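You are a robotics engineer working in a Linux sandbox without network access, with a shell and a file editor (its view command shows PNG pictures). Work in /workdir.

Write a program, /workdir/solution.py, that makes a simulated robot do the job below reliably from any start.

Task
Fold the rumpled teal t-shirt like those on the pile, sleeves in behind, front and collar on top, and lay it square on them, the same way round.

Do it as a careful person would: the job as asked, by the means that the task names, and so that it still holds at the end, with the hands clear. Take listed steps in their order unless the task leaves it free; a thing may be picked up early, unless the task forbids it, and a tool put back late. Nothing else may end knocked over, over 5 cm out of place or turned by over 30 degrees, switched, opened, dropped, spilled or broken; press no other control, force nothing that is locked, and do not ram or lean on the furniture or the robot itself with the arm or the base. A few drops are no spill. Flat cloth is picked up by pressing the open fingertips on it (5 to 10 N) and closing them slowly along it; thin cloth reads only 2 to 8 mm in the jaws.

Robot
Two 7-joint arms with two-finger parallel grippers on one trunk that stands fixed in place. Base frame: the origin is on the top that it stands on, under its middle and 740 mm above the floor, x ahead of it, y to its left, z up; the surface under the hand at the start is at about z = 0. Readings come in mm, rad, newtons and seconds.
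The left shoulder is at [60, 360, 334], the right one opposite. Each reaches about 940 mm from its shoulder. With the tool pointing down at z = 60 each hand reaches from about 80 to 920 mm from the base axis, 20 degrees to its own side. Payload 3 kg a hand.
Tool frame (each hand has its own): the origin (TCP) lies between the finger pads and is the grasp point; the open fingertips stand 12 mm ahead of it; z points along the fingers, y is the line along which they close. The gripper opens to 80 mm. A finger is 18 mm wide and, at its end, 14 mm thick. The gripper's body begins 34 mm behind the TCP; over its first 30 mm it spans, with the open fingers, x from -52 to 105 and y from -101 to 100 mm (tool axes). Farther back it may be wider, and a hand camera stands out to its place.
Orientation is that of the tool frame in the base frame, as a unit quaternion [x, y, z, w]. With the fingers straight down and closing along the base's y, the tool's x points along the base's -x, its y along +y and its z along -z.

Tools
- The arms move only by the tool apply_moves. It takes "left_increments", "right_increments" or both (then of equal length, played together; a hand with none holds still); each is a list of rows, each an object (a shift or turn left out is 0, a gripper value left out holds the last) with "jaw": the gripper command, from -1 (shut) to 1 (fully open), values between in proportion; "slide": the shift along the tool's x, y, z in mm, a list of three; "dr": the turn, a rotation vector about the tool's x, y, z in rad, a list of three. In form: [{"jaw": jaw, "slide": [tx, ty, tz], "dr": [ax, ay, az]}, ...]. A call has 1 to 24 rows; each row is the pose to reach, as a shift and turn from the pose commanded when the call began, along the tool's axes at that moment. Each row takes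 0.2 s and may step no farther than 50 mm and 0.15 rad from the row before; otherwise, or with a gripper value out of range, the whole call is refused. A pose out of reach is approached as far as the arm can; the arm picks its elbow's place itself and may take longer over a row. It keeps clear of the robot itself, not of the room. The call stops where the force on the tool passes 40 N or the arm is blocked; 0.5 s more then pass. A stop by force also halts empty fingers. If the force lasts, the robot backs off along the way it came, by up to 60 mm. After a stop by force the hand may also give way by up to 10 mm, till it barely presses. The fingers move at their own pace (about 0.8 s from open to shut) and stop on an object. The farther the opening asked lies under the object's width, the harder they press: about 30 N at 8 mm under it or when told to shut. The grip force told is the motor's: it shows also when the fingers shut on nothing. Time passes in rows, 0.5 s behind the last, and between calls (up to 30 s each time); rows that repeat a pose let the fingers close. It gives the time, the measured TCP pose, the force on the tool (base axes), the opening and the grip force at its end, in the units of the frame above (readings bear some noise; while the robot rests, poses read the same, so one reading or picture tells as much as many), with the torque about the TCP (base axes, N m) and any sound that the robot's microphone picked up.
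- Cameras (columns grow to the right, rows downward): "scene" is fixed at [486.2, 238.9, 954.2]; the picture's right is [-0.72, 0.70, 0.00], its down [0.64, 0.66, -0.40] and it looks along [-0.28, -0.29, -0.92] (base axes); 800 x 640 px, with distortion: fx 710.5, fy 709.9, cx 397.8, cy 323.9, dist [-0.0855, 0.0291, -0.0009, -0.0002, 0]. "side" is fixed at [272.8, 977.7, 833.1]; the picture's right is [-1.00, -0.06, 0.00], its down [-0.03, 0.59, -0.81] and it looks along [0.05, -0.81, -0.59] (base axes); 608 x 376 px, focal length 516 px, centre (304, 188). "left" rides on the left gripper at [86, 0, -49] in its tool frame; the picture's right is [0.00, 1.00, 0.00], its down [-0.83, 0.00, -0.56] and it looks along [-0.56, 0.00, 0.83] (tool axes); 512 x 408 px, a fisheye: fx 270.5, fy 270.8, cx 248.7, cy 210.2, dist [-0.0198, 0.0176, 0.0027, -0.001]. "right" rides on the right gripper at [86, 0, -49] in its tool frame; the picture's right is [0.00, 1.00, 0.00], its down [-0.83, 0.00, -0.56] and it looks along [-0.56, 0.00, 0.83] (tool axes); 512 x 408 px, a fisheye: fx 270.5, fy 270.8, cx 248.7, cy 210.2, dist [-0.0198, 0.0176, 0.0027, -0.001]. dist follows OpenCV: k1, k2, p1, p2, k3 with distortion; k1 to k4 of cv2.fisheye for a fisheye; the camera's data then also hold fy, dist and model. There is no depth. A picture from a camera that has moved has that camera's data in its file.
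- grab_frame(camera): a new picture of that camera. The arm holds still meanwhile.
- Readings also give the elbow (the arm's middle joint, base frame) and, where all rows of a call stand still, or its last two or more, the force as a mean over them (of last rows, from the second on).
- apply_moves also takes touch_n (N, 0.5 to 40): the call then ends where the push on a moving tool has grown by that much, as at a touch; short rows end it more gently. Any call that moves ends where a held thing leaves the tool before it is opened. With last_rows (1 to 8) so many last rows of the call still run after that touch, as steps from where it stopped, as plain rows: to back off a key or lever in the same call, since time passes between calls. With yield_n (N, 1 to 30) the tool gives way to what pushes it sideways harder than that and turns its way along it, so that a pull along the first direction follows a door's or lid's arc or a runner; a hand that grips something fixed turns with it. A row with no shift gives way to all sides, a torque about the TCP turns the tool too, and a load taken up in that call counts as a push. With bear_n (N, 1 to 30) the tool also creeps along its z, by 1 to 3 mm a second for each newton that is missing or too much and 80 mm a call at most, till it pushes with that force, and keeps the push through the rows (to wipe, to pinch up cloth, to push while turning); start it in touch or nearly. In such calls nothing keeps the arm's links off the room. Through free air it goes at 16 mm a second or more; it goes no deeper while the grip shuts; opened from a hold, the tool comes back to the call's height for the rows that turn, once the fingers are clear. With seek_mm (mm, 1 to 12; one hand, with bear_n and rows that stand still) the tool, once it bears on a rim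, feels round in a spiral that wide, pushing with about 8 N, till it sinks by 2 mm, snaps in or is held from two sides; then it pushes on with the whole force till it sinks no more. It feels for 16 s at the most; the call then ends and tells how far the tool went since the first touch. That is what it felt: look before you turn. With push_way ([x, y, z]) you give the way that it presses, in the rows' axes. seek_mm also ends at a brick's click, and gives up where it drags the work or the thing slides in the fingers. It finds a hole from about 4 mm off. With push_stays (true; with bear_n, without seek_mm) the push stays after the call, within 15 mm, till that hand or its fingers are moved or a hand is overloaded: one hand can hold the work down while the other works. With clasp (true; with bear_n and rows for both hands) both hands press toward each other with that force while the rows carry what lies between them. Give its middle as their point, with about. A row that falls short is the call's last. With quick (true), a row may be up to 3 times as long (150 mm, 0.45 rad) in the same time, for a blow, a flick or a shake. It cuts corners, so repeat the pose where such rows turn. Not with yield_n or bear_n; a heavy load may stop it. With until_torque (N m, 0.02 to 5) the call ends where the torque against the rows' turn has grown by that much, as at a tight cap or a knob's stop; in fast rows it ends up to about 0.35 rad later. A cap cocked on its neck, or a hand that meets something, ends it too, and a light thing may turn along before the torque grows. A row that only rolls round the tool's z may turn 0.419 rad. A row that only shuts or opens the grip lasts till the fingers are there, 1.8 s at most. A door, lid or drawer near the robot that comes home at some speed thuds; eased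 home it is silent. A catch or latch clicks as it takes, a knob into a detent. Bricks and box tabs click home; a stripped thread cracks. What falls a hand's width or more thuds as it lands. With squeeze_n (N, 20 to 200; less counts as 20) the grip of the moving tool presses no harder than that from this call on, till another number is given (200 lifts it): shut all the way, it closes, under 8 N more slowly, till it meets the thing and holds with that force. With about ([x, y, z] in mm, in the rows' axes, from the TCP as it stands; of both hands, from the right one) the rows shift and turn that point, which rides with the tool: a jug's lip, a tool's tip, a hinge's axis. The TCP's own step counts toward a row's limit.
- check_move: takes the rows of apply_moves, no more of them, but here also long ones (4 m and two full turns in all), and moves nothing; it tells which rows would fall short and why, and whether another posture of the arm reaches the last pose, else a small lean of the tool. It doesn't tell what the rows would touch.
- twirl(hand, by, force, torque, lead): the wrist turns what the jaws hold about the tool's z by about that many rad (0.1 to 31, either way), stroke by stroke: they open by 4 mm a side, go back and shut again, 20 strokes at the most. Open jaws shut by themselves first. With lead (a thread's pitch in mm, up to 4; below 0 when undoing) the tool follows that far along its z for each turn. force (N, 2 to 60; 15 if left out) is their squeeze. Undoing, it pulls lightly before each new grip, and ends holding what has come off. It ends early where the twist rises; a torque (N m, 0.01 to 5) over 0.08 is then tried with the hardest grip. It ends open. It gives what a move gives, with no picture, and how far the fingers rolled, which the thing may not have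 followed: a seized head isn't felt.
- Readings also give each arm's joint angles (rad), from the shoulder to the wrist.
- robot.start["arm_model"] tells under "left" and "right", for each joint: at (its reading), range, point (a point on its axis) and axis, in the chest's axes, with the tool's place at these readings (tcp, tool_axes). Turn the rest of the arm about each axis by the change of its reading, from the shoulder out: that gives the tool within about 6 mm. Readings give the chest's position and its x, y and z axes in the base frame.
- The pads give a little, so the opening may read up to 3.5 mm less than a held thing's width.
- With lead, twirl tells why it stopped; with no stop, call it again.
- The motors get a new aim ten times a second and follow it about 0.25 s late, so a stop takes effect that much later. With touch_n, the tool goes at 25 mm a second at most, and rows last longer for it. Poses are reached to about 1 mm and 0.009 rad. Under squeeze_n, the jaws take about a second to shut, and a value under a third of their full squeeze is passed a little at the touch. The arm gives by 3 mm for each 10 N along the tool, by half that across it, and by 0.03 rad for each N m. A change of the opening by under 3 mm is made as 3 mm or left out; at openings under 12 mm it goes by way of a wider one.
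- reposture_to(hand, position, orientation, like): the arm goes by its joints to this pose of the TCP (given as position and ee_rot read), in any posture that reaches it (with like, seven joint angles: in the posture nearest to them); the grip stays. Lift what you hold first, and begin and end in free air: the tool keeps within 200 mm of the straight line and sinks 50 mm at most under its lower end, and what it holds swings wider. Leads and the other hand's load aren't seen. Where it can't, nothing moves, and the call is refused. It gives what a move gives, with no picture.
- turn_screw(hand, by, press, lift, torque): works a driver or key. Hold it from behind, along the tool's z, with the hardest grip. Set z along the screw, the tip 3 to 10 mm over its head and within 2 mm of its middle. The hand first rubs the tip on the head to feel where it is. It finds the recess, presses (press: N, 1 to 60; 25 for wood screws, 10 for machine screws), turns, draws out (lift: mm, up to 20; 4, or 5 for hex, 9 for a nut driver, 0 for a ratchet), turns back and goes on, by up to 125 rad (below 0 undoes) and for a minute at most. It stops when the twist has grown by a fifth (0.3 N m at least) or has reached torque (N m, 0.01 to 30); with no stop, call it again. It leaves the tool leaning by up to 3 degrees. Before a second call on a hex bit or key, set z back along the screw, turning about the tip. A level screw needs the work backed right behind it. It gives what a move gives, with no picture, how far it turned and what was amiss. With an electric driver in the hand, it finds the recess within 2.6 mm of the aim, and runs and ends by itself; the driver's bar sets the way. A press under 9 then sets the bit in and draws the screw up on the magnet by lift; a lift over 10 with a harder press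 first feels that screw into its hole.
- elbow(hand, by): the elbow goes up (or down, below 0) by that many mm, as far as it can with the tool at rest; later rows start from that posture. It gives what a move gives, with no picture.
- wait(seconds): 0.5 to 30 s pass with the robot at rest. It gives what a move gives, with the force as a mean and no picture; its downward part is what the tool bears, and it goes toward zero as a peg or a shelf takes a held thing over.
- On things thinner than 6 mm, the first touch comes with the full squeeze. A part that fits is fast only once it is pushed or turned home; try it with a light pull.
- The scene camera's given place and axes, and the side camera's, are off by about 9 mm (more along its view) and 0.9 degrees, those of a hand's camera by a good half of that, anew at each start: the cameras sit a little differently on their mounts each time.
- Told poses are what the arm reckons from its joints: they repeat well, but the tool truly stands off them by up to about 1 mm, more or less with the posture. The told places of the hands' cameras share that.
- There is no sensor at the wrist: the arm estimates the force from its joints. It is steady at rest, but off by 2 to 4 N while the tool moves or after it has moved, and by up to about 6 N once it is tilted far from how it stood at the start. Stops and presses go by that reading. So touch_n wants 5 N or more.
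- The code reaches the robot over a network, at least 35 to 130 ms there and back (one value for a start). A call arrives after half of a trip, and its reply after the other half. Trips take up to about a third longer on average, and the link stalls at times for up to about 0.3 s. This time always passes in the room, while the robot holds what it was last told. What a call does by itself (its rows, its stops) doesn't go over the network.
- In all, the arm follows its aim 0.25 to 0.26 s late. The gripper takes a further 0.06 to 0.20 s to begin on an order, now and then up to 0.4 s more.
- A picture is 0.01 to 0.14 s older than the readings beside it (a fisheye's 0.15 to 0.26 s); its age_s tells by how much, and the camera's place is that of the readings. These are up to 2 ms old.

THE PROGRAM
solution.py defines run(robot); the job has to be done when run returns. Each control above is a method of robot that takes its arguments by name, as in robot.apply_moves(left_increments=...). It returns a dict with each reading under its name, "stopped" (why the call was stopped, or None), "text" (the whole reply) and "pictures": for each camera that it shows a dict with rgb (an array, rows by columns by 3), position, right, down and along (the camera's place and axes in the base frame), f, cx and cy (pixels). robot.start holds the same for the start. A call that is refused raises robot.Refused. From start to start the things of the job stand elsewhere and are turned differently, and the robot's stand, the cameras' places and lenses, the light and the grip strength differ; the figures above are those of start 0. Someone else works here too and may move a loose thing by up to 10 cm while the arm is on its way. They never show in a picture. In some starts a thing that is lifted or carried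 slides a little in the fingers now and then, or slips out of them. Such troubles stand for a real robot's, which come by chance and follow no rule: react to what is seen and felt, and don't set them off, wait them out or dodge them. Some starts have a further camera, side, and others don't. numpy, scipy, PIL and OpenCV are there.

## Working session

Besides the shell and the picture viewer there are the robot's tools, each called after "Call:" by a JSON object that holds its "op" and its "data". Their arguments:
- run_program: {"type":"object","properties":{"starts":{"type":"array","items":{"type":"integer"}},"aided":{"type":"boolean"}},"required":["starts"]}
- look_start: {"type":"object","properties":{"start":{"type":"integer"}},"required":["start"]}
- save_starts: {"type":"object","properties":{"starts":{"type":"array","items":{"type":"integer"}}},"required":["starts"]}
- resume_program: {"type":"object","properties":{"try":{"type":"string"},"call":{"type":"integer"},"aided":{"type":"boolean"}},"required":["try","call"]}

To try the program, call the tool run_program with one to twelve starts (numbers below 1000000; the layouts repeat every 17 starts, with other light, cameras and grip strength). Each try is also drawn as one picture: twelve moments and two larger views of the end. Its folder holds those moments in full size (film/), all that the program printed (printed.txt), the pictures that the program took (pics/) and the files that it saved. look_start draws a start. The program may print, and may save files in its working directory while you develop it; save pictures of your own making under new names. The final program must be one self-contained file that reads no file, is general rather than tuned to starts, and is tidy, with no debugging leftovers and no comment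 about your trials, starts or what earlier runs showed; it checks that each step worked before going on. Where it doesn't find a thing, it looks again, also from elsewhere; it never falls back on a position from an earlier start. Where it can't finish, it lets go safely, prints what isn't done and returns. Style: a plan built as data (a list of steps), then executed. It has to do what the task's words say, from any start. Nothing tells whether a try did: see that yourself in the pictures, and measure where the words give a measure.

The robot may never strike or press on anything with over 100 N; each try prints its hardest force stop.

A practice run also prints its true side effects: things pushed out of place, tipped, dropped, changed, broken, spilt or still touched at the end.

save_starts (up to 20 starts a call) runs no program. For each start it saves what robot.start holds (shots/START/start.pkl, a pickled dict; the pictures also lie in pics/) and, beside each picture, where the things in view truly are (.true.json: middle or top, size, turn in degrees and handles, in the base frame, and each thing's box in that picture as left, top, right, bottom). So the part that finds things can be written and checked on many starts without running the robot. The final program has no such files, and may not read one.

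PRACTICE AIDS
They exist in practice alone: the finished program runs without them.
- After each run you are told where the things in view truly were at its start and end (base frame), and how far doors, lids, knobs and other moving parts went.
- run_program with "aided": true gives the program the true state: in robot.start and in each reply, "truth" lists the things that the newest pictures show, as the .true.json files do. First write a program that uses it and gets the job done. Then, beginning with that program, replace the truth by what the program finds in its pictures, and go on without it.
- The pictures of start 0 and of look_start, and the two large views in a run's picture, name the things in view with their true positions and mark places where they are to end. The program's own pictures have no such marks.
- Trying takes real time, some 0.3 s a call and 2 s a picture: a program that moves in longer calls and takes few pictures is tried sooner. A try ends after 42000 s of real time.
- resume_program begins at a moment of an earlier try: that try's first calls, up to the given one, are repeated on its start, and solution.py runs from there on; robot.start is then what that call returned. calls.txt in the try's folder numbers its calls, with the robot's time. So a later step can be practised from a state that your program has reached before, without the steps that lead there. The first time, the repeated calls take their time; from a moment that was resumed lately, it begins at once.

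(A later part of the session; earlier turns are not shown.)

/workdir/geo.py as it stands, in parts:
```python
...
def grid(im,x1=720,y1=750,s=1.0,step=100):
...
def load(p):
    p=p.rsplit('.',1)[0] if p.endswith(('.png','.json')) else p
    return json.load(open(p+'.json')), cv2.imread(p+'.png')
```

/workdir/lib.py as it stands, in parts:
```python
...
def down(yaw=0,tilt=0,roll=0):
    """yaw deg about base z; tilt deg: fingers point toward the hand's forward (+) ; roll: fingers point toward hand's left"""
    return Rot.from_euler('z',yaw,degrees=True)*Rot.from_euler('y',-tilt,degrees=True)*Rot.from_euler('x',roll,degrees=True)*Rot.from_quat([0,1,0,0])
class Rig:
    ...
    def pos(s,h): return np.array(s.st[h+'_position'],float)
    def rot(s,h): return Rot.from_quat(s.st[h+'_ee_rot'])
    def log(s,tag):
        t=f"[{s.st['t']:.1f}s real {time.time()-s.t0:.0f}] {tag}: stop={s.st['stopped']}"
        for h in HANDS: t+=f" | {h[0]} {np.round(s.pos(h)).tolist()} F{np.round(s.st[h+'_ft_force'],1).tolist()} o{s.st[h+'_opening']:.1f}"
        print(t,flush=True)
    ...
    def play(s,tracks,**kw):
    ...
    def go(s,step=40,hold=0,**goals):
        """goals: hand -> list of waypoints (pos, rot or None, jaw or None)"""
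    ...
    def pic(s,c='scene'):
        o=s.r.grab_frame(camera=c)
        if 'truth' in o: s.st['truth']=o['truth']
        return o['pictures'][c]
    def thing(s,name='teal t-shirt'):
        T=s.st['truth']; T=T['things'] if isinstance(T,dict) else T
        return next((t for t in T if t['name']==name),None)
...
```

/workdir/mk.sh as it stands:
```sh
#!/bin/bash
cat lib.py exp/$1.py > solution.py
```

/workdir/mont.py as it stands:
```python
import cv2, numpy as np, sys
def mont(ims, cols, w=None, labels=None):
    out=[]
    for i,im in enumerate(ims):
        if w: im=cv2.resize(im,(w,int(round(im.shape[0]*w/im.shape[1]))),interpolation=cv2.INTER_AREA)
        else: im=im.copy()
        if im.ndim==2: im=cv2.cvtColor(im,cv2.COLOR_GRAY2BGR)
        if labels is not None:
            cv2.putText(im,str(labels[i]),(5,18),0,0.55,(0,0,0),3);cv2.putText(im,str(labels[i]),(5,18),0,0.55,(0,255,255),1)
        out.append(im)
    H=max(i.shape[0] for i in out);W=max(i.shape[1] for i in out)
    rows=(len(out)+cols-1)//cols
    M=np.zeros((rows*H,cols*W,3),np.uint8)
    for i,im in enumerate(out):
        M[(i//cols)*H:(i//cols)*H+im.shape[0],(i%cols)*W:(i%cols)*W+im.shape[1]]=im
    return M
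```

View /workdir/tmp/a.png

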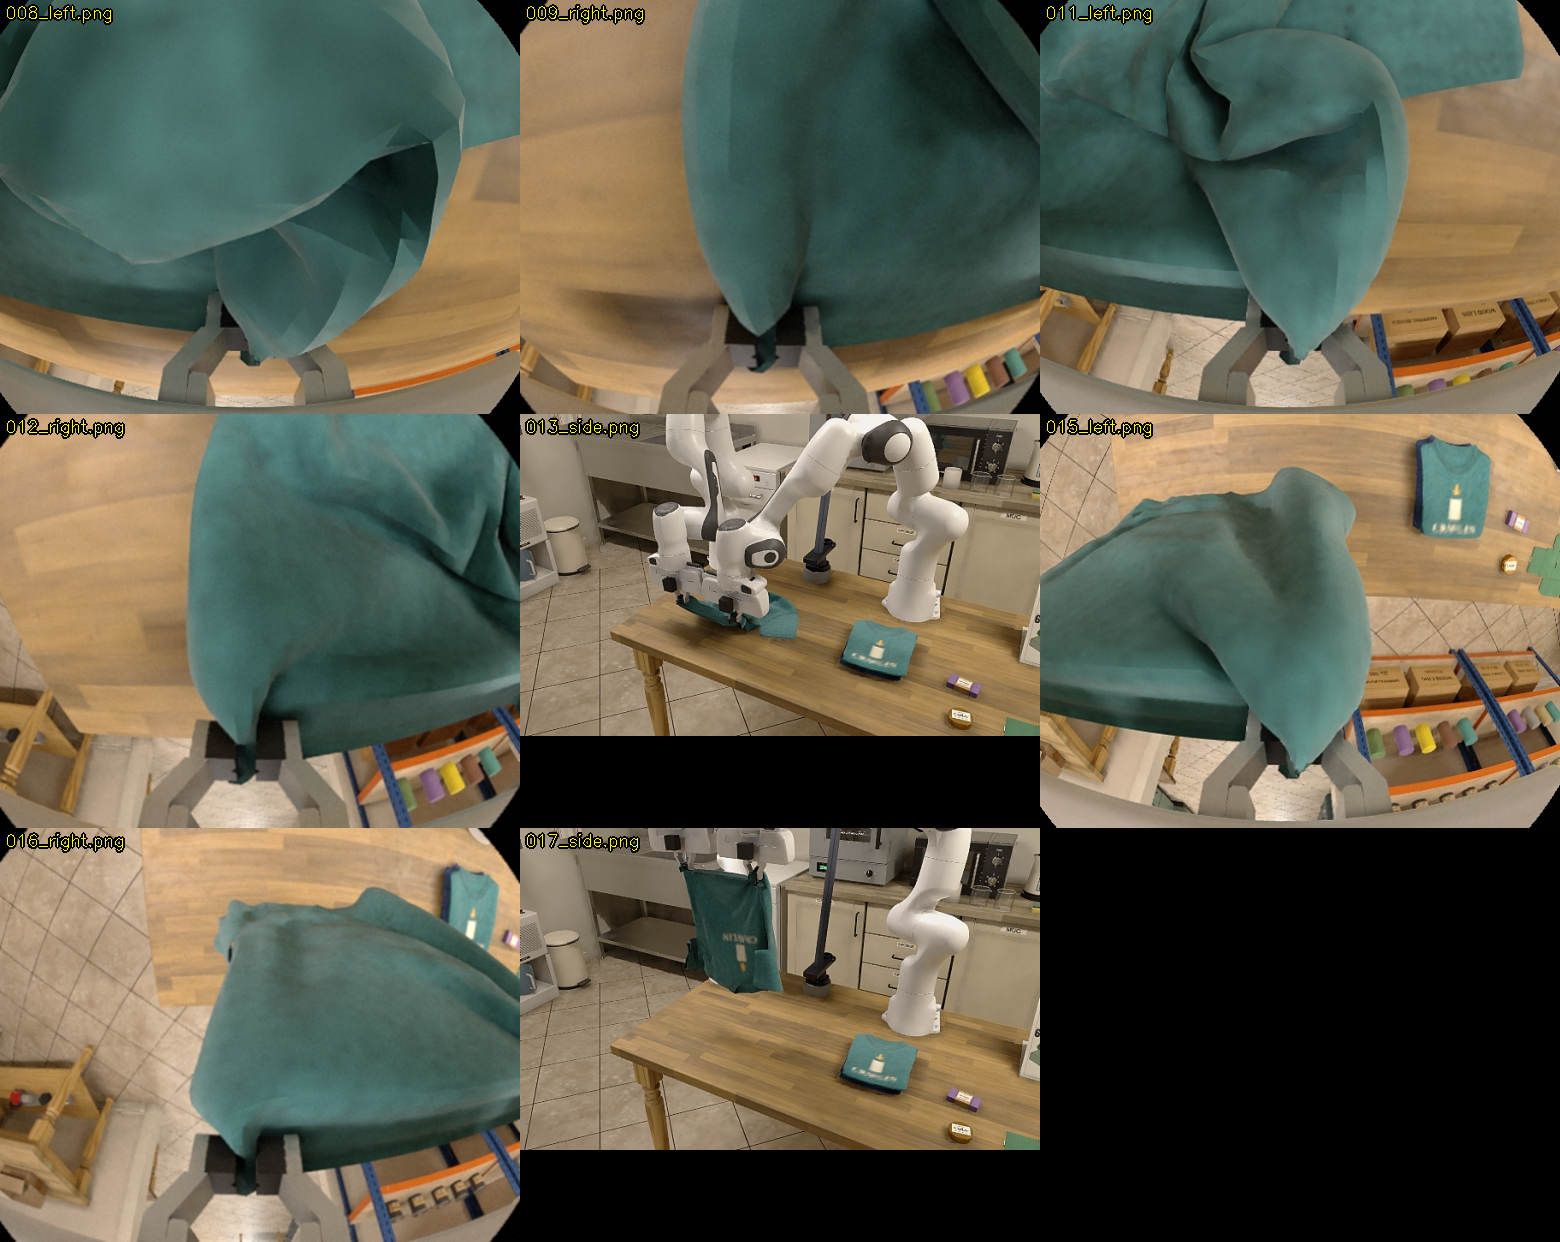

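```bash
cd /workdir; cat >> lib.py <<'E'
def P(xy,z): return np.array([xy[0],xy[1],z],float)
def unit(v): v=np.array(v,float)[:2]; return v/np.linalg.norm(v)
def perp(v): return np.array([-v[1],v[0]])
def J(mm): return mm/40-1
def pair_phi(pl,pr):
    d=np.array(pl[:2])-np.array(pr[:2]); return np.degrees(np.arctan2(d[1],d[0]))-90
def pair_rots(phi,tilt=0):
    """closing across the line between the hands, cameras outward; tilt>0: fingers point to the pair's forward"""
    T=Rot.from_euler('z',phi,degrees=True)*Rot.from_euler('y',-tilt,degrees=True)
    return T*down(-90),T*down(90)
def pair(c,z,phi,w,tilt=0,jaw=None):
    d=np.array([-np.sin(np.radians(phi)),np.cos(np.radians(phi))])*w/2; Rl,Rr=pair_rots(phi,tilt)
    return (P(np.array(c[:2])+d,z),Rl,jaw),(P(np.array(c[:2])-d,z),Rr,jaw)
def gopair(g,wps,**kw):
    return g.go(left=[w[0] for w in wps],right=[w[1] for w in wps],**kw)
def grab(g,goals,op=40,z=12.0,zup=90,n=3):
    """goals: hand -> (xy, rot)"""
    g.go(step=48,**{h:[(P(p,zup),R,J(op))] for h,(p,R) in goals.items()})
    g.play({h:[(P(p,zz),R,J(op)) for zz in ((zup+z)/2,z+12,z+3,z)] for h,(p,R) in goals.items()}); g.log('down')
    F={h:np.array(g.st[h+'_ft_force']) for h in goals}
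    g.play({h:[(g.pos(h),g.rot(h),j) for j in np.linspace(J(op),-1,n+1)[1:]] for h in goals}); g.log('shut')
def park(g):
    g.go(step=48,left=[(g.pos('left')+[0,0,90],),([430,330,330],down(-90))],right=[(g.pos('right')+[0,0,90],),([470,-480,330],down(90))])
def shots(g,tag,cams=('scene','side')):
    for c in cams:
        try: g.pic(c)
        except Exception as e: print('no pic',c,e)
    t=g.thing() if 'truth' in g.st else None
    g.log(tag)
    if t: print('   own',t['own_corners'],'neck',t['neck'],'open',t['lies_open'],'top',t['top_z'],flush=True)
E
cat > exp/e2.py <<'E'
def run(robot):
    g=Rig(robot); T=g.thing(); c=np.array(T['own_corners'])[:,:2]
    key={341:'a',296:'b',294:'c',297:'d'}[int(T['centre'][0])]; print('exp',key)
    ang=np.arctan2(*(c[0]-c[1])[::-1])-np.arctan2(264,-41)
    Rm=np.array([[np.cos(ang),-np.sin(ang)],[np.sin(ang),np.cos(ang)]])
    f=lambda p: c[1]+Rm@(np.array(p,float)-[494,-257])
    if key=='a': pl,pr=f([472,-35]),f([468,-240])
    if key=='b': pl,pr=f([485,-35]),f([482,-243])
    if key=='c': pl,pr=f([355,75]),f([478,-35])
    if key=='d': pl,pr=f([460,-3]),f([478,-243])
    phi=pair_phi(pl,pr); w=np.linalg.norm(pl-pr); Rl,Rr=pair_rots(phi); m=(pl+pr)/2
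    g.go(step=48,left=[(P(pl+[0,80],200),Rl,J(40))],right=[(P(pr-[0,60],200),Rr,J(40))])
    shots(g,'above',('left','right'))
    grab(g,dict(left=(pl,Rl),right=(pr,Rr)),op=40)
    if key=='a':
        gopair(g,[pair(m,100,phi,w),pair([500,-120],450,0,w+10)]); shots(g,'hang',('scene','side','left','right'))
        gopair(g,[pair([500+d,-120],450+e,0,w+10) for d,e in ((0,60),(0,-30),(0,60),(0,-30),(60,0),(-60,0),(60,0),(0,0))],step=140,quick=True); shots(g,'shaken',('scene','side','left','right'))
        gopair(g,[pair([640,-120],380,0,w+10),pair([560,-120],150,0,w+10),pair([400,-110],60,0,w+10),pair([235,-90],25,0,w+10)])
    if key=='b':
        gopair(g,[pair(m,100,phi,w),pair([330,-100],430,0,w+10)]); shots(g,'hang',('scene','side','left','right'))
        gopair(g,[pair([200,-100],410,0,w+10),pair([220,-100],340,0,w+10),pair([400,-100],150,0,w+10),pair([545,-100],25,0,w+10)])
    if key=='c':
        gopair(g,[pair(m,100,phi,w),pair([380,-100],450,0,w+150)]); shots(g,'hang',('scene','side','left','right'))
        gopair(g,[pair([250,-120],400,0,w+150),pair([400,-130],150,0,w+150),pair([530,-140],25,0,w+150)])
    if key=='d':
        gopair(g,[pair(m,100,phi,w+20),pair([500,-150],450,0,w+35)]); shots(g,'hang',('scene','side','left','right'))
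        gopair(g,[pair([640,-150],380,0,w+35),pair([560,-140],150,0,w+35),pair([400,-120],60,0,w+35),pair([260,-80],25,0,w+35)])
    shots(g,'laid')
    g.go(left=[(None,None,J(40))],right=[(None,None,J(40))])
    park(g); shots(g,'end',('scene','side','left','right'))
E
./mk.sh e2
```

```text
(no output)
```

Call:
{"op": "run_program", "data": {"starts": [3,7,11,14], "aided": true}}

```text
start 3: the program ran to its end; ended at 30 s after 25 calls; force stops 0; side effects: none; picture: runs/003_start3/film.png
truly, at the start (base frame, mm): teal t-shirt middle [341.0, -99.0, 11.0], its own corners (two of the hem, then the upper outer ends) [[453.0, 7.0, 2.0], [494.0, -257.0, 2.0], [212.0, -203.0, 3.0], [370.0, 97.0, 1.0]], the middle of its top edge [224.0, -70.0, 3.0], 55% lying open; folded teal t-shirt middle [322.0, 339.0, 31.0], turned 95.0 degrees; folded blue t-shirt middle [310.0, 331.0, 10.0], turned 93.0 degrees
truly, at the end (base frame, mm): teal t-shirt middle [413.0, -75.0, 5.0], its own corners (two of the hem, then the upper outer ends) [[267.0, 54.0, 21.0], [245.0, -207.0, 10.0], [530.0, -246.0, 19.0], [543.0, 71.0, 16.0]], the middle of its top edge [607.0, -76.0, 2.0], 82% lying open; folded teal t-shirt middle [322.0, 339.0, 31.0], turned 95.0 degrees; folded blue t-shirt middle [310.0, 331.0, 10.0], turned 93.0 degrees
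exp a
[3.3s real 12] above: stop=None | l [472.0, 45.0, 200.0] F[-0.2, 1.1, 2.6] o40.0 | r [468.0, -300.0, 200.0] F[1.5, -1.0, -1.4] o40.0
   own [[453.0, 7.0, 2.0], [494.0, -257.0, 2.0], [212.0, -203.0, 3.0], [370.0, 97.0, 1.0]] neck [224.0, -70.0, 3.0] open 0.55 top 45.0
[6.1s real 75] down: stop=None | l [472.0, -37.0, 17.0] F[-1.6, 2.6, 12.2] o40.3 | r [468.0, -240.0, 15.0] F[-6.1, -4.6, 24.6] o40.0
[12.9s real 332] shut: stop=None | l [473.0, -37.0, 18.0] F[-0.2, 0.2, 12.9] o4.1 | r [470.0, -240.0, 16.0] F[-1.5, -0.5, 10.6] o6.3
[15.9s real 437] hang: stop=None | l [500.0, -10.0, 444.0] F[-0.5, -0.8, -1.2] o4.1 | r [501.0, -228.0, 446.0] F[-0.2, -0.6, -1.0] o5.9
   own [[520.0, 23.0, 412.0], [508.0, -243.0, 423.0], [508.0, -277.0, 118.0], [504.0, 51.0, 98.0]] neck [478.0, -95.0, 48.0] open 0.15 top 446.0
[18.5s real 499] shaken: stop=None | l [500.0, -13.0, 450.0] F[0.3, -2.0, -2.3] o4.1 | r [500.0, -227.0, 450.0] F[-0.1, 0.7, -0.7] o4.4
   own [[522.0, 21.0, 419.0], [507.0, -243.0, 426.0], [529.0, -257.0, 114.0], [529.0, 1.0, 101.0]] neck [502.0, -92.0, 49.0] open 0.12 top 451.0
[24.9s real 631] laid: stop=None | l [235.0, 18.0, 27.0] F[1.5, -1.1, 1.7] o4.1 | r [232.0, -199.0, 26.0] F[1.5, -0.1, 0.3] o4.4
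   own [[254.0, 50.0, 21.0], [243.0, -212.0, 6.0], [530.0, -246.0, 19.0], [543.0, 71.0, 16.0]] neck [607.0, -76.0, 2.0] open 0.81 top 28.0
[29.6s real 714] end: stop=None | l [298.0, 123.0, 188.0] F[-0.5, -0.2, -0.5] o40.0 | r [288.0, -264.0, 165.0] F[0.3, -1.5, 0.0] o40.3
   own [[267.0, 54.0, 21.0], [245.0, -207.0, 10.0], [530.0, -246.0, 19.0], [543.0, 71.0, 16.0]] neck [607.0, -76.0, 2.0] open 0.82 top 30.0

start 7: the program ran to its end; ended at 25 s after 20 calls; force stops 0; side effects: none; picture: runs/003_start7/film.png
truly, at the start (base frame, mm): teal t-shirt middle [296.0, -102.0, 11.0], its own corners (two of the hem, then the upper outer ends) [[340.0, 45.0, 2.0], [508.0, -163.0, 2.0], [237.0, -258.0, 3.0], [223.0, 81.0, 1.0]], the middle of its top edge [181.0, -136.0, 3.0], 55% lying open; folded teal t-shirt middle [280.0, 350.0, 31.0], turned 95.0 degrees; folded blue t-shirt middle [268.0, 342.0, 10.0], turned 93.0 degrees; candle tin middle [430.0, 580.0, 10.0], turned 100.0 degrees; wax bar middle [310.0, 570.0, 9.0], turned 82.0 degrees
truly, at the end (base frame, mm): teal t-shirt middle [348.0, -80.0, 7.0], its own corners (two of the hem, then the upper outer ends) [[526.0, 57.0, 2.0], [568.0, -218.0, 5.0], [265.0, -276.0, 1.0], [253.0, 49.0, 1.0]], the middle of its top edge [199.0, -77.0, 2.0], 78% lying open; folded teal t-shirt middle [280.0, 350.0, 31.0], turned 95.0 degrees; folded blue t-shirt middle [268.0, 342.0, 10.0], turned 93.0 degrees; candle tin middle [430.0, 580.0, 10.0], turned 100.0 degrees; wax bar middle [310.0, 570.0, 9.0], turned 82.0 degrees
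exp b
[3.8s real 15] above: stop=None | l [389.0, 104.0, 200.0] F[0.8, 0.7, -0.9] o39.9 | r [490.0, -217.0, 201.0] F[1.3, 0.0, 0.6] o39.9
   own [[340.0, 45.0, 2.0], [508.0, -163.0, 2.0], [237.0, -258.0, 3.0], [223.0, 81.0, 1.0]] neck [181.0, -136.0, 3.0] open 0.55 top 45.0
[6.6s real 69] down: stop=None | l [390.0, 23.0, 16.0] F[0.9, 3.0, 10.4] o39.9 | r [491.0, -157.0, 15.0] F[-2.1, -1.0, 11.9] o40.5
[13.1s real 299] shut: stop=None | l [390.0, 22.0, 16.0] F[-2.2, -1.6, 9.9] o5.7 | r [491.0, -156.0, 16.0] F[-0.5, -0.6, 10.7] o4.0
[16.4s real 415] hang: stop=None | l [328.0, 8.0, 425.0] F[0.3, -1.2, -0.7] o3.4 | r [329.0, -209.0, 426.0] F[0.4, 1.7, -0.1] o3.6
   own [[350.0, 45.0, 401.0], [331.0, -219.0, 412.0], [344.0, -256.0, 85.0], [361.0, 48.0, 65.0]] neck [300.0, -78.0, 15.0] open 0.16 top 440.0
[20.9s real 511] laid: stop=None | l [544.0, 10.0, 25.0] F[-0.2, 0.3, 0.3] o3.1 | r [545.0, -208.0, 26.0] F[-0.2, -0.6, 0.0] o3.6
   own [[531.0, 56.0, 2.0], [546.0, -219.0, 12.0], [265.0, -276.0, 1.0], [253.0, 49.0, 1.0]] neck [199.0, -77.0, 2.0] open 0.76 top 40.0
[25.2s real 555] end: stop=None | l [429.0, 328.0, 331.0] F[0.3, -1.0, -1.9] o40.1 | r [470.0, -481.0, 330.0] F[0.1, 0.4, 0.2] o39.7
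   own [[526.0, 57.0, 2.0], [568.0, -218.0, 5.0], [265.0, -276.0, 1.0], [253.0, 49.0, 1.0]] neck [199.0, -77.0, 2.0] open 0.78 top 32.0

start 11: the program crashed; ended at 7 s after 5 calls; force stops 0; side effects: none; picture: runs/003_start11/film.png
truly, at the start (base frame, mm): teal t-shirt middle [294.0, -145.0, 11.0], its own corners (two of the hem, then the upper outer ends) [[375.0, -15.0, 2.0], [482.0, -259.0, 2.0], [196.0, -280.0, 3.0], [271.0, 51.0, 1.0]], the middle of its top edge [173.0, -147.0, 3.0], 55% lying open; folded teal t-shirt middle [402.0, 186.0, 31.0], turned 84.0 degrees; folded blue t-shirt middle [392.0, 188.0, 10.0], turned 82.0 degrees
truly, at the end (base frame, mm): teal t-shirt middle [294.0, -145.0, 11.0], its own corners (two of the hem, then the upper outer ends) [[375.0, -15.0, 2.0], [482.0, -259.0, 2.0], [196.0, -280.0, 3.0], [271.0, 51.0, 1.0]], the middle of its top edge [173.0, -147.0, 3.0], 55% lying open; folded teal t-shirt middle [402.0, 186.0, 31.0], turned 84.0 degrees; folded blue t-shirt middle [392.0, 188.0, 10.0], turned 82.0 degrees
exp c
[4.8s real 16] above: stop=None | l [262.0, 106.0, 200.0] F[0.4, 0.3, -1.3] o40.1 | r [409.0, -108.0, 199.0] F[0.7, -0.3, 0.6] o40.1
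   own [[375.0, -15.0, 2.0], [482.0, -259.0, 2.0], [196.0, -280.0, 3.0], [271.0, 51.0, 1.0]] neck [173.0, -147.0, 3.0] open 0.55 top 45.0
Traceback (most recent call last):
  File "solution.py", line 103, in run
    grab(g,dict(left=(pl,Rl),right=(pr,Rr)),op=40)
    ~~~~^^^^^^^^^^^^^^^^^^^^^^^^^^^^^^^^^^^^^^^^^^
  File "solution.py", line 78, in grab
    g.play({h:[(P(p,zz),R,J(op)) for zz in ((zup+z)/2,z+12,z+3,z)] for h,(p,R) in goals.items()}); g.log('down')
    ~~~~~~^^^^^^^^^^^^^^^^^^^^^^^^^^^^^^^^^^^^^^^^^^^^^^^^^^^^^^^^^^^^^^^^^^^^^^^^^^^^^^^^^^^^^^^
  File "solution.py", line 26, in play
    o=s.upd(s.r.apply_moves(**args,**kw))
            ~~~~~~~~~~~~~~~^^^^^^^^^^^^^
Refused: row 1 steps farther than a row can; nothing moved

start 14: the program ran to its end; ended at 25 s after 20 calls; force stops 0; side effects: none; picture: runs/003_start14/film.png
truly, at the start (base frame, mm): teal t-shirt middle [297.0, -153.0, 11.0], its own corners (two of the hem, then the upper outer ends) [[351.0, -9.0, 2.0], [503.0, -228.0, 2.0], [226.0, -303.0, 3.0], [237.0, 36.0, 1.0]], the middle of its top edge [179.0, -178.0, 3.0], 55% lying open; folded teal t-shirt middle [272.0, 221.0, 31.0], turned 116.0 degrees
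truly, at the end (base frame, mm): teal t-shirt middle [455.0, -112.0, -5.0], its own corners (two of the hem, then the upper outer ends) [[257.0, 69.0, 11.0], [225.0, -226.0, 18.0], [573.0, -248.0, 12.0], [596.0, 46.0, -25.0]], the middle of its top edge [565.0, -135.0, -94.0], 74% lying open; folded teal t-shirt middle [272.0, 221.0, 31.0], turned 116.0 degrees; folded blue t-shirt middle [265.0, 215.0, 10.0], turned 113.0 degrees
exp d
[4.0s real 14] above: stop=None | l [362.0, 66.0, 200.0] F[0.4, 1.2, -1.7] o40.0 | r [483.0, -282.0, 200.0] F[0.6, -0.3, -0.1] o40.0
   own [[351.0, -9.0, 2.0], [503.0, -228.0, 2.0], [226.0, -303.0, 3.0], [237.0, 36.0, 1.0]] neck [179.0, -178.0, 3.0] open 0.55 top 45.0
[6.7s real 70] down: stop=None | l [362.0, -15.0, 15.0] F[1.0, -0.1, 4.9] o40.0 | r [483.0, -222.0, 15.0] F[-5.1, 0.9, 25.1] o40.4
[13.8s real 326] shut: stop=None | l [362.0, -16.0, 15.0] F[-1.5, -0.5, 7.4] o2.4 | r [483.0, -222.0, 15.0] F[0.3, -1.8, 10.0] o4.8
[17.0s real 424] hang: stop=None | l [498.0, -14.0, 448.0] F[0.1, 1.1, -1.2] o2.4 | r [498.0, -290.0, 447.0] F[-0.3, 0.3, 0.1] o4.4
   own [[497.0, -6.0, 440.0], [500.0, -302.0, 431.0], [507.0, -356.0, 109.0], [504.0, -2.0, 80.0]] neck [480.0, -180.0, 28.0] open 0.15 top 452.0
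[22.4s real 524] laid: stop=None | l [261.0, 60.0, 24.0] F[0.0, 0.9, -1.6] o2.4 | r [259.0, -218.0, 26.0] F[0.2, -0.2, 0.9] o4.4
   own [[261.0, 68.0, 17.0], [261.0, -229.0, 11.0], [572.0, -248.0, 12.0], [596.0, 46.0, -20.0]] neck [568.0, -134.0, -93.0] open 0.7 top 32.0
[24.9s real 559] end: stop=None | l [262.0, 60.0, 70.0] F[1.1, 0.4, -1.6] o40.4 | r [259.0, -216.0, 44.0] F[0.0, 0.2, -0.8] o39.6
   own [[257.0, 69.0, 11.0], [225.0, -226.0, 18.0], [573.0, -248.0, 12.0], [596.0, 46.0, -25.0]] neck [565.0, -135.0, -94.0] open 0.74 top 26.0
```

```bash
cd /workdir; ls runs; for d in runs/00[3-9]*; do echo == $d; cat $d/printed.txt; done
```

```text
002_start3
003_start11
003_start14
003_start3
003_start7
== runs/003_start11
exp c
[4.8s real 16] above: stop=None | l [262.0, 106.0, 200.0] F[0.4, 0.3, -1.3] o40.1 | r [409.0, -108.0, 199.0] F[0.7, -0.3, 0.6] o40.1
   own [[375.0, -15.0, 2.0], [482.0, -259.0, 2.0], [196.0, -280.0, 3.0], [271.0, 51.0, 1.0]] neck [173.0, -147.0, 3.0] open 0.55 top 45.0
Traceback (most recent call last):
  File "solution.py", line 103, in run
    grab(g,dict(left=(pl,Rl),right=(pr,Rr)),op=40)
    ~~~~^^^^^^^^^^^^^^^^^^^^^^^^^^^^^^^^^^^^^^^^^^
  File "solution.py", line 78, in grab
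    g.play({h:[(P(p,zz),R,J(op)) for zz in ((zup+z)/2,z+12,z+3,z)] for h,(p,R) in goals.items()}); g.log('down')
    ~~~~~~^^^^^^^^^^^^^^^^^^^^^^^^^^^^^^^^^^^^^^^^^^^^^^^^^^^^^^^^^^^^^^^^^^^^^^^^^^^^^^^^^^^^^^^
  File "solution.py", line 26, in play
    o=s.upd(s.r.apply_moves(**args,**kw))
            ~~~~~~~~~~~~~~~^^^^^^^^^^^^^
Refused: row 1 steps farther than a row can; nothing moved
== runs/003_start14
exp d
[4.0s real 14] above: stop=None | l [362.0, 66.0, 200.0] F[0.4, 1.2, -1.7] o40.0 | r [483.0, -282.0, 200.0] F[0.6, -0.3, -0.1] o40.0
   own [[351.0, -9.0, 2.0], [503.0, -228.0, 2.0], [226.0, -303.0, 3.0], [237.0, 36.0, 1.0]] neck [179.0, -178.0, 3.0] open 0.55 top 45.0
[6.7s real 70] down: stop=None | l [362.0, -15.0, 15.0] F[1.0, -0.1, 4.9] o40.0 | r [483.0, -222.0, 15.0] F[-5.1, 0.9, 25.1] o40.4
[13.8s real 326] shut: stop=None | l [362.0, -16.0, 15.0] F[-1.5, -0.5, 7.4] o2.4 | r [483.0, -222.0, 15.0] F[0.3, -1.8, 10.0] o4.8
[17.0s real 424] hang: stop=None | l [498.0, -14.0, 448.0] F[0.1, 1.1, -1.2] o2.4 | r [498.0, -290.0, 447.0] F[-0.3, 0.3, 0.1] o4.4
   own [[497.0, -6.0, 440.0], [500.0, -302.0, 431.0], [507.0, -356.0, 109.0], [504.0, -2.0, 80.0]] neck [480.0, -180.0, 28.0] open 0.15 top 452.0
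[22.4s real 524] laid: stop=None | l [261.0, 60.0, 24.0] F[0.0, 0.9, -1.6] o2.4 | r [259.0, -218.0, 26.0] F[0.2, -0.2, 0.9] o4.4
   own [[261.0, 68.0, 17.0], [261.0, -229.0, 11.0], [572.0, -248.0, 12.0], [596.0, 46.0, -20.0]] neck [568.0, -134.0, -93.0] open 0.7 top 32.0
[24.9s real 559] end: stop=None | l [262.0, 60.0, 70.0] F[1.1, 0.4, -1.6] o40.4 | r [259.0, -216.0, 44.0] F[0.0, 0.2, -0.8] o39.6
   own [[257.0, 69.0, 11.0], [225.0, -226.0, 18.0], [573.0, -248.0, 12.0], [596.0, 46.0, -25.0]] neck [565.0, -135.0, -94.0] open 0.74 top 26.0
== runs/003_start3
exp a
[3.3s real 12] above: stop=None | l [472.0, 45.0, 200.0] F[-0.2, 1.1, 2.6] o40.0 | r [468.0, -300.0, 200.0] F[1.5, -1.0, -1.4] o40.0
   own [[453.0, 7.0, 2.0], [494.0, -257.0, 2.0], [212.0, -203.0, 3.0], [370.0, 97.0, 1.0]] neck [224.0, -70.0, 3.0] open 0.55 top 45.0
[6.1s real 75] down: stop=None | l [472.0, -37.0, 17.0] F[-1.6, 2.6, 12.2] o40.3 | r [468.0, -240.0, 15.0] F[-6.1, -4.6, 24.6] o40.0
[12.9s real 332] shut: stop=None | l [473.0, -37.0, 18.0] F[-0.2, 0.2, 12.9] o4.1 | r [470.0, -240.0, 16.0] F[-1.5, -0.5, 10.6] o6.3
[15.9s real 437] hang: stop=None | l [500.0, -10.0, 444.0] F[-0.5, -0.8, -1.2] o4.1 | r [501.0, -228.0, 446.0] F[-0.2, -0.6, -1.0] o5.9
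   own [[520.0, 23.0, 412.0], [508.0, -243.0, 423.0], [508.0, -277.0, 118.0], [504.0, 51.0, 98.0]] neck [478.0, -95.0, 48.0] open 0.15 top 446.0
[18.5s real 499] shaken: stop=None | l [500.0, -13.0, 450.0] F[0.3, -2.0, -2.3] o4.1 | r [500.0, -227.0, 450.0] F[-0.1, 0.7, -0.7] o4.4
   own [[522.0, 21.0, 419.0], [507.0, -243.0, 426.0], [529.0, -257.0, 114.0], [529.0, 1.0, 101.0]] neck [502.0, -92.0, 49.0] open 0.12 top 451.0
[24.9s real 631] laid: stop=None | l [235.0, 18.0, 27.0] F[1.5, -1.1, 1.7] o4.1 | r [232.0, -199.0, 26.0] F[1.5, -0.1, 0.3] o4.4
   own [[254.0, 50.0, 21.0], [243.0, -212.0, 6.0], [530.0, -246.0, 19.0], [543.0, 71.0, 16.0]] neck [607.0, -76.0, 2.0] open 0.81 top 28.0
[29.6s real 714] end: stop=None | l [298.0, 123.0, 188.0] F[-0.5, -0.2, -0.5] o40.0 | r [288.0, -264.0, 165.0] F[0.3, -1.5, 0.0] o40.3
   own [[267.0, 54.0, 21.0], [245.0, -207.0, 10.0], [530.0, -246.0, 19.0], [543.0, 71.0, 16.0]] neck [607.0, -76.0, 2.0] open 0.82 top 30.0
== runs/003_start7
exp b
[3.8s real 15] above: stop=None | l [389.0, 104.0, 200.0] F[0.8, 0.7, -0.9] o39.9 | r [490.0, -217.0, 201.0] F[1.3, 0.0, 0.6] o39.9
   own [[340.0, 45.0, 2.0], [508.0, -163.0, 2.0], [237.0, -258.0, 3.0], [223.0, 81.0, 1.0]] neck [181.0, -136.0, 3.0] open 0.55 top 45.0
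[6.6s real 69] down: stop=None | l [390.0, 23.0, 16.0] F[0.9, 3.0, 10.4] o39.9 | r [491.0, -157.0, 15.0] F[-2.1, -1.0, 11.9] o40.5
[13.1s real 299] shut: stop=None | l [390.0, 22.0, 16.0] F[-2.2, -1.6, 9.9] o5.7 | r [491.0, -156.0, 16.0] F[-0.5, -0.6, 10.7] o4.0
[16.4s real 415] hang: stop=None | l [328.0, 8.0, 425.0] F[0.3, -1.2, -0.7] o3.4 | r [329.0, -209.0, 426.0] F[0.4, 1.7, -0.1] o3.6
   own [[350.0, 45.0, 401.0], [331.0, -219.0, 412.0], [344.0, -256.0, 85.0], [361.0, 48.0, 65.0]] neck [300.0, -78.0, 15.0] open 0.16 top 440.0
[20.9s real 511] laid: stop=None | l [544.0, 10.0, 25.0] F[-0.2, 0.3, 0.3] o3.1 | r [545.0, -208.0, 26.0] F[-0.2, -0.6, 0.0] o3.6
   own [[531.0, 56.0, 2.0], [546.0, -219.0, 12.0], [265.0, -276.0, 1.0], [253.0, 49.0, 1.0]] neck [199.0, -77.0, 2.0] open 0.76 top 40.0
[25.2s real 555] end: stop=None | l [429.0, 328.0, 331.0] F[0.3, -1.0, -1.9] o40.1 | r [470.0, -481.0, 330.0] F[0.1, 0.4, 0.2] o39.7
   own [[526.0, 57.0, 2.0], [568.0, -218.0, 5.0], [265.0, -276.0, 1.0], [253.0, 49.0, 1.0]] neck [199.0, -77.0, 2.0] open 0.78 top 32.0
```

```bash
cd /workdir; cat > view.py <<'E'
import sys,glob,os
from mont import *; from geo import *
# usage: view.py out cols width spec...   spec = rundir:cam:idx[:t]  (idx list into that cam's pictures; t = top view)
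out,cols,w=sys.argv[1],int(sys.argv[2]),int(sys.argv[3]); ims=[];lab=[]
for sp in sys.argv[4:]:
    a=sp.split(':')
    for d in sorted(glob.glob('runs/'+a[0])):
        fs=sorted(glob.glob(d+f'/pics/*_{a[1]}.png'))
        idx=range(len(fs)) if a[2]=='*' else [int(i) for i in a[2].split(',')]
        for i in idx:
            if i>=len(fs) or -i>len(fs): continue
            c,im=load(fs[i])
            if len(a)>3 and a[3]:
                box=[float(v) for v in a[4].split(',')] if len(a)>4 else [100,640,-480,260]
                s=(box[3]-box[2])/w
                im=grid(top(c,im,float(a[3][1:] or 5),*box,s),box[1],box[3],s)
            ims.append(im);lab.append(os.path.basename(d)+' '+os.path.basename(fs[i])[:-4])
cv2.imwrite('tmp/'+out+'.png',mont(ims,cols,w,lab))
E
python3 view.py a 3 520 003_start3:side:1,2,3 003_start3:scene:-1:t 003_start7:scene:-1:t 003_start14:scene:-1:t 003_start14:side:1,2,3
```

```text
(no output)
```

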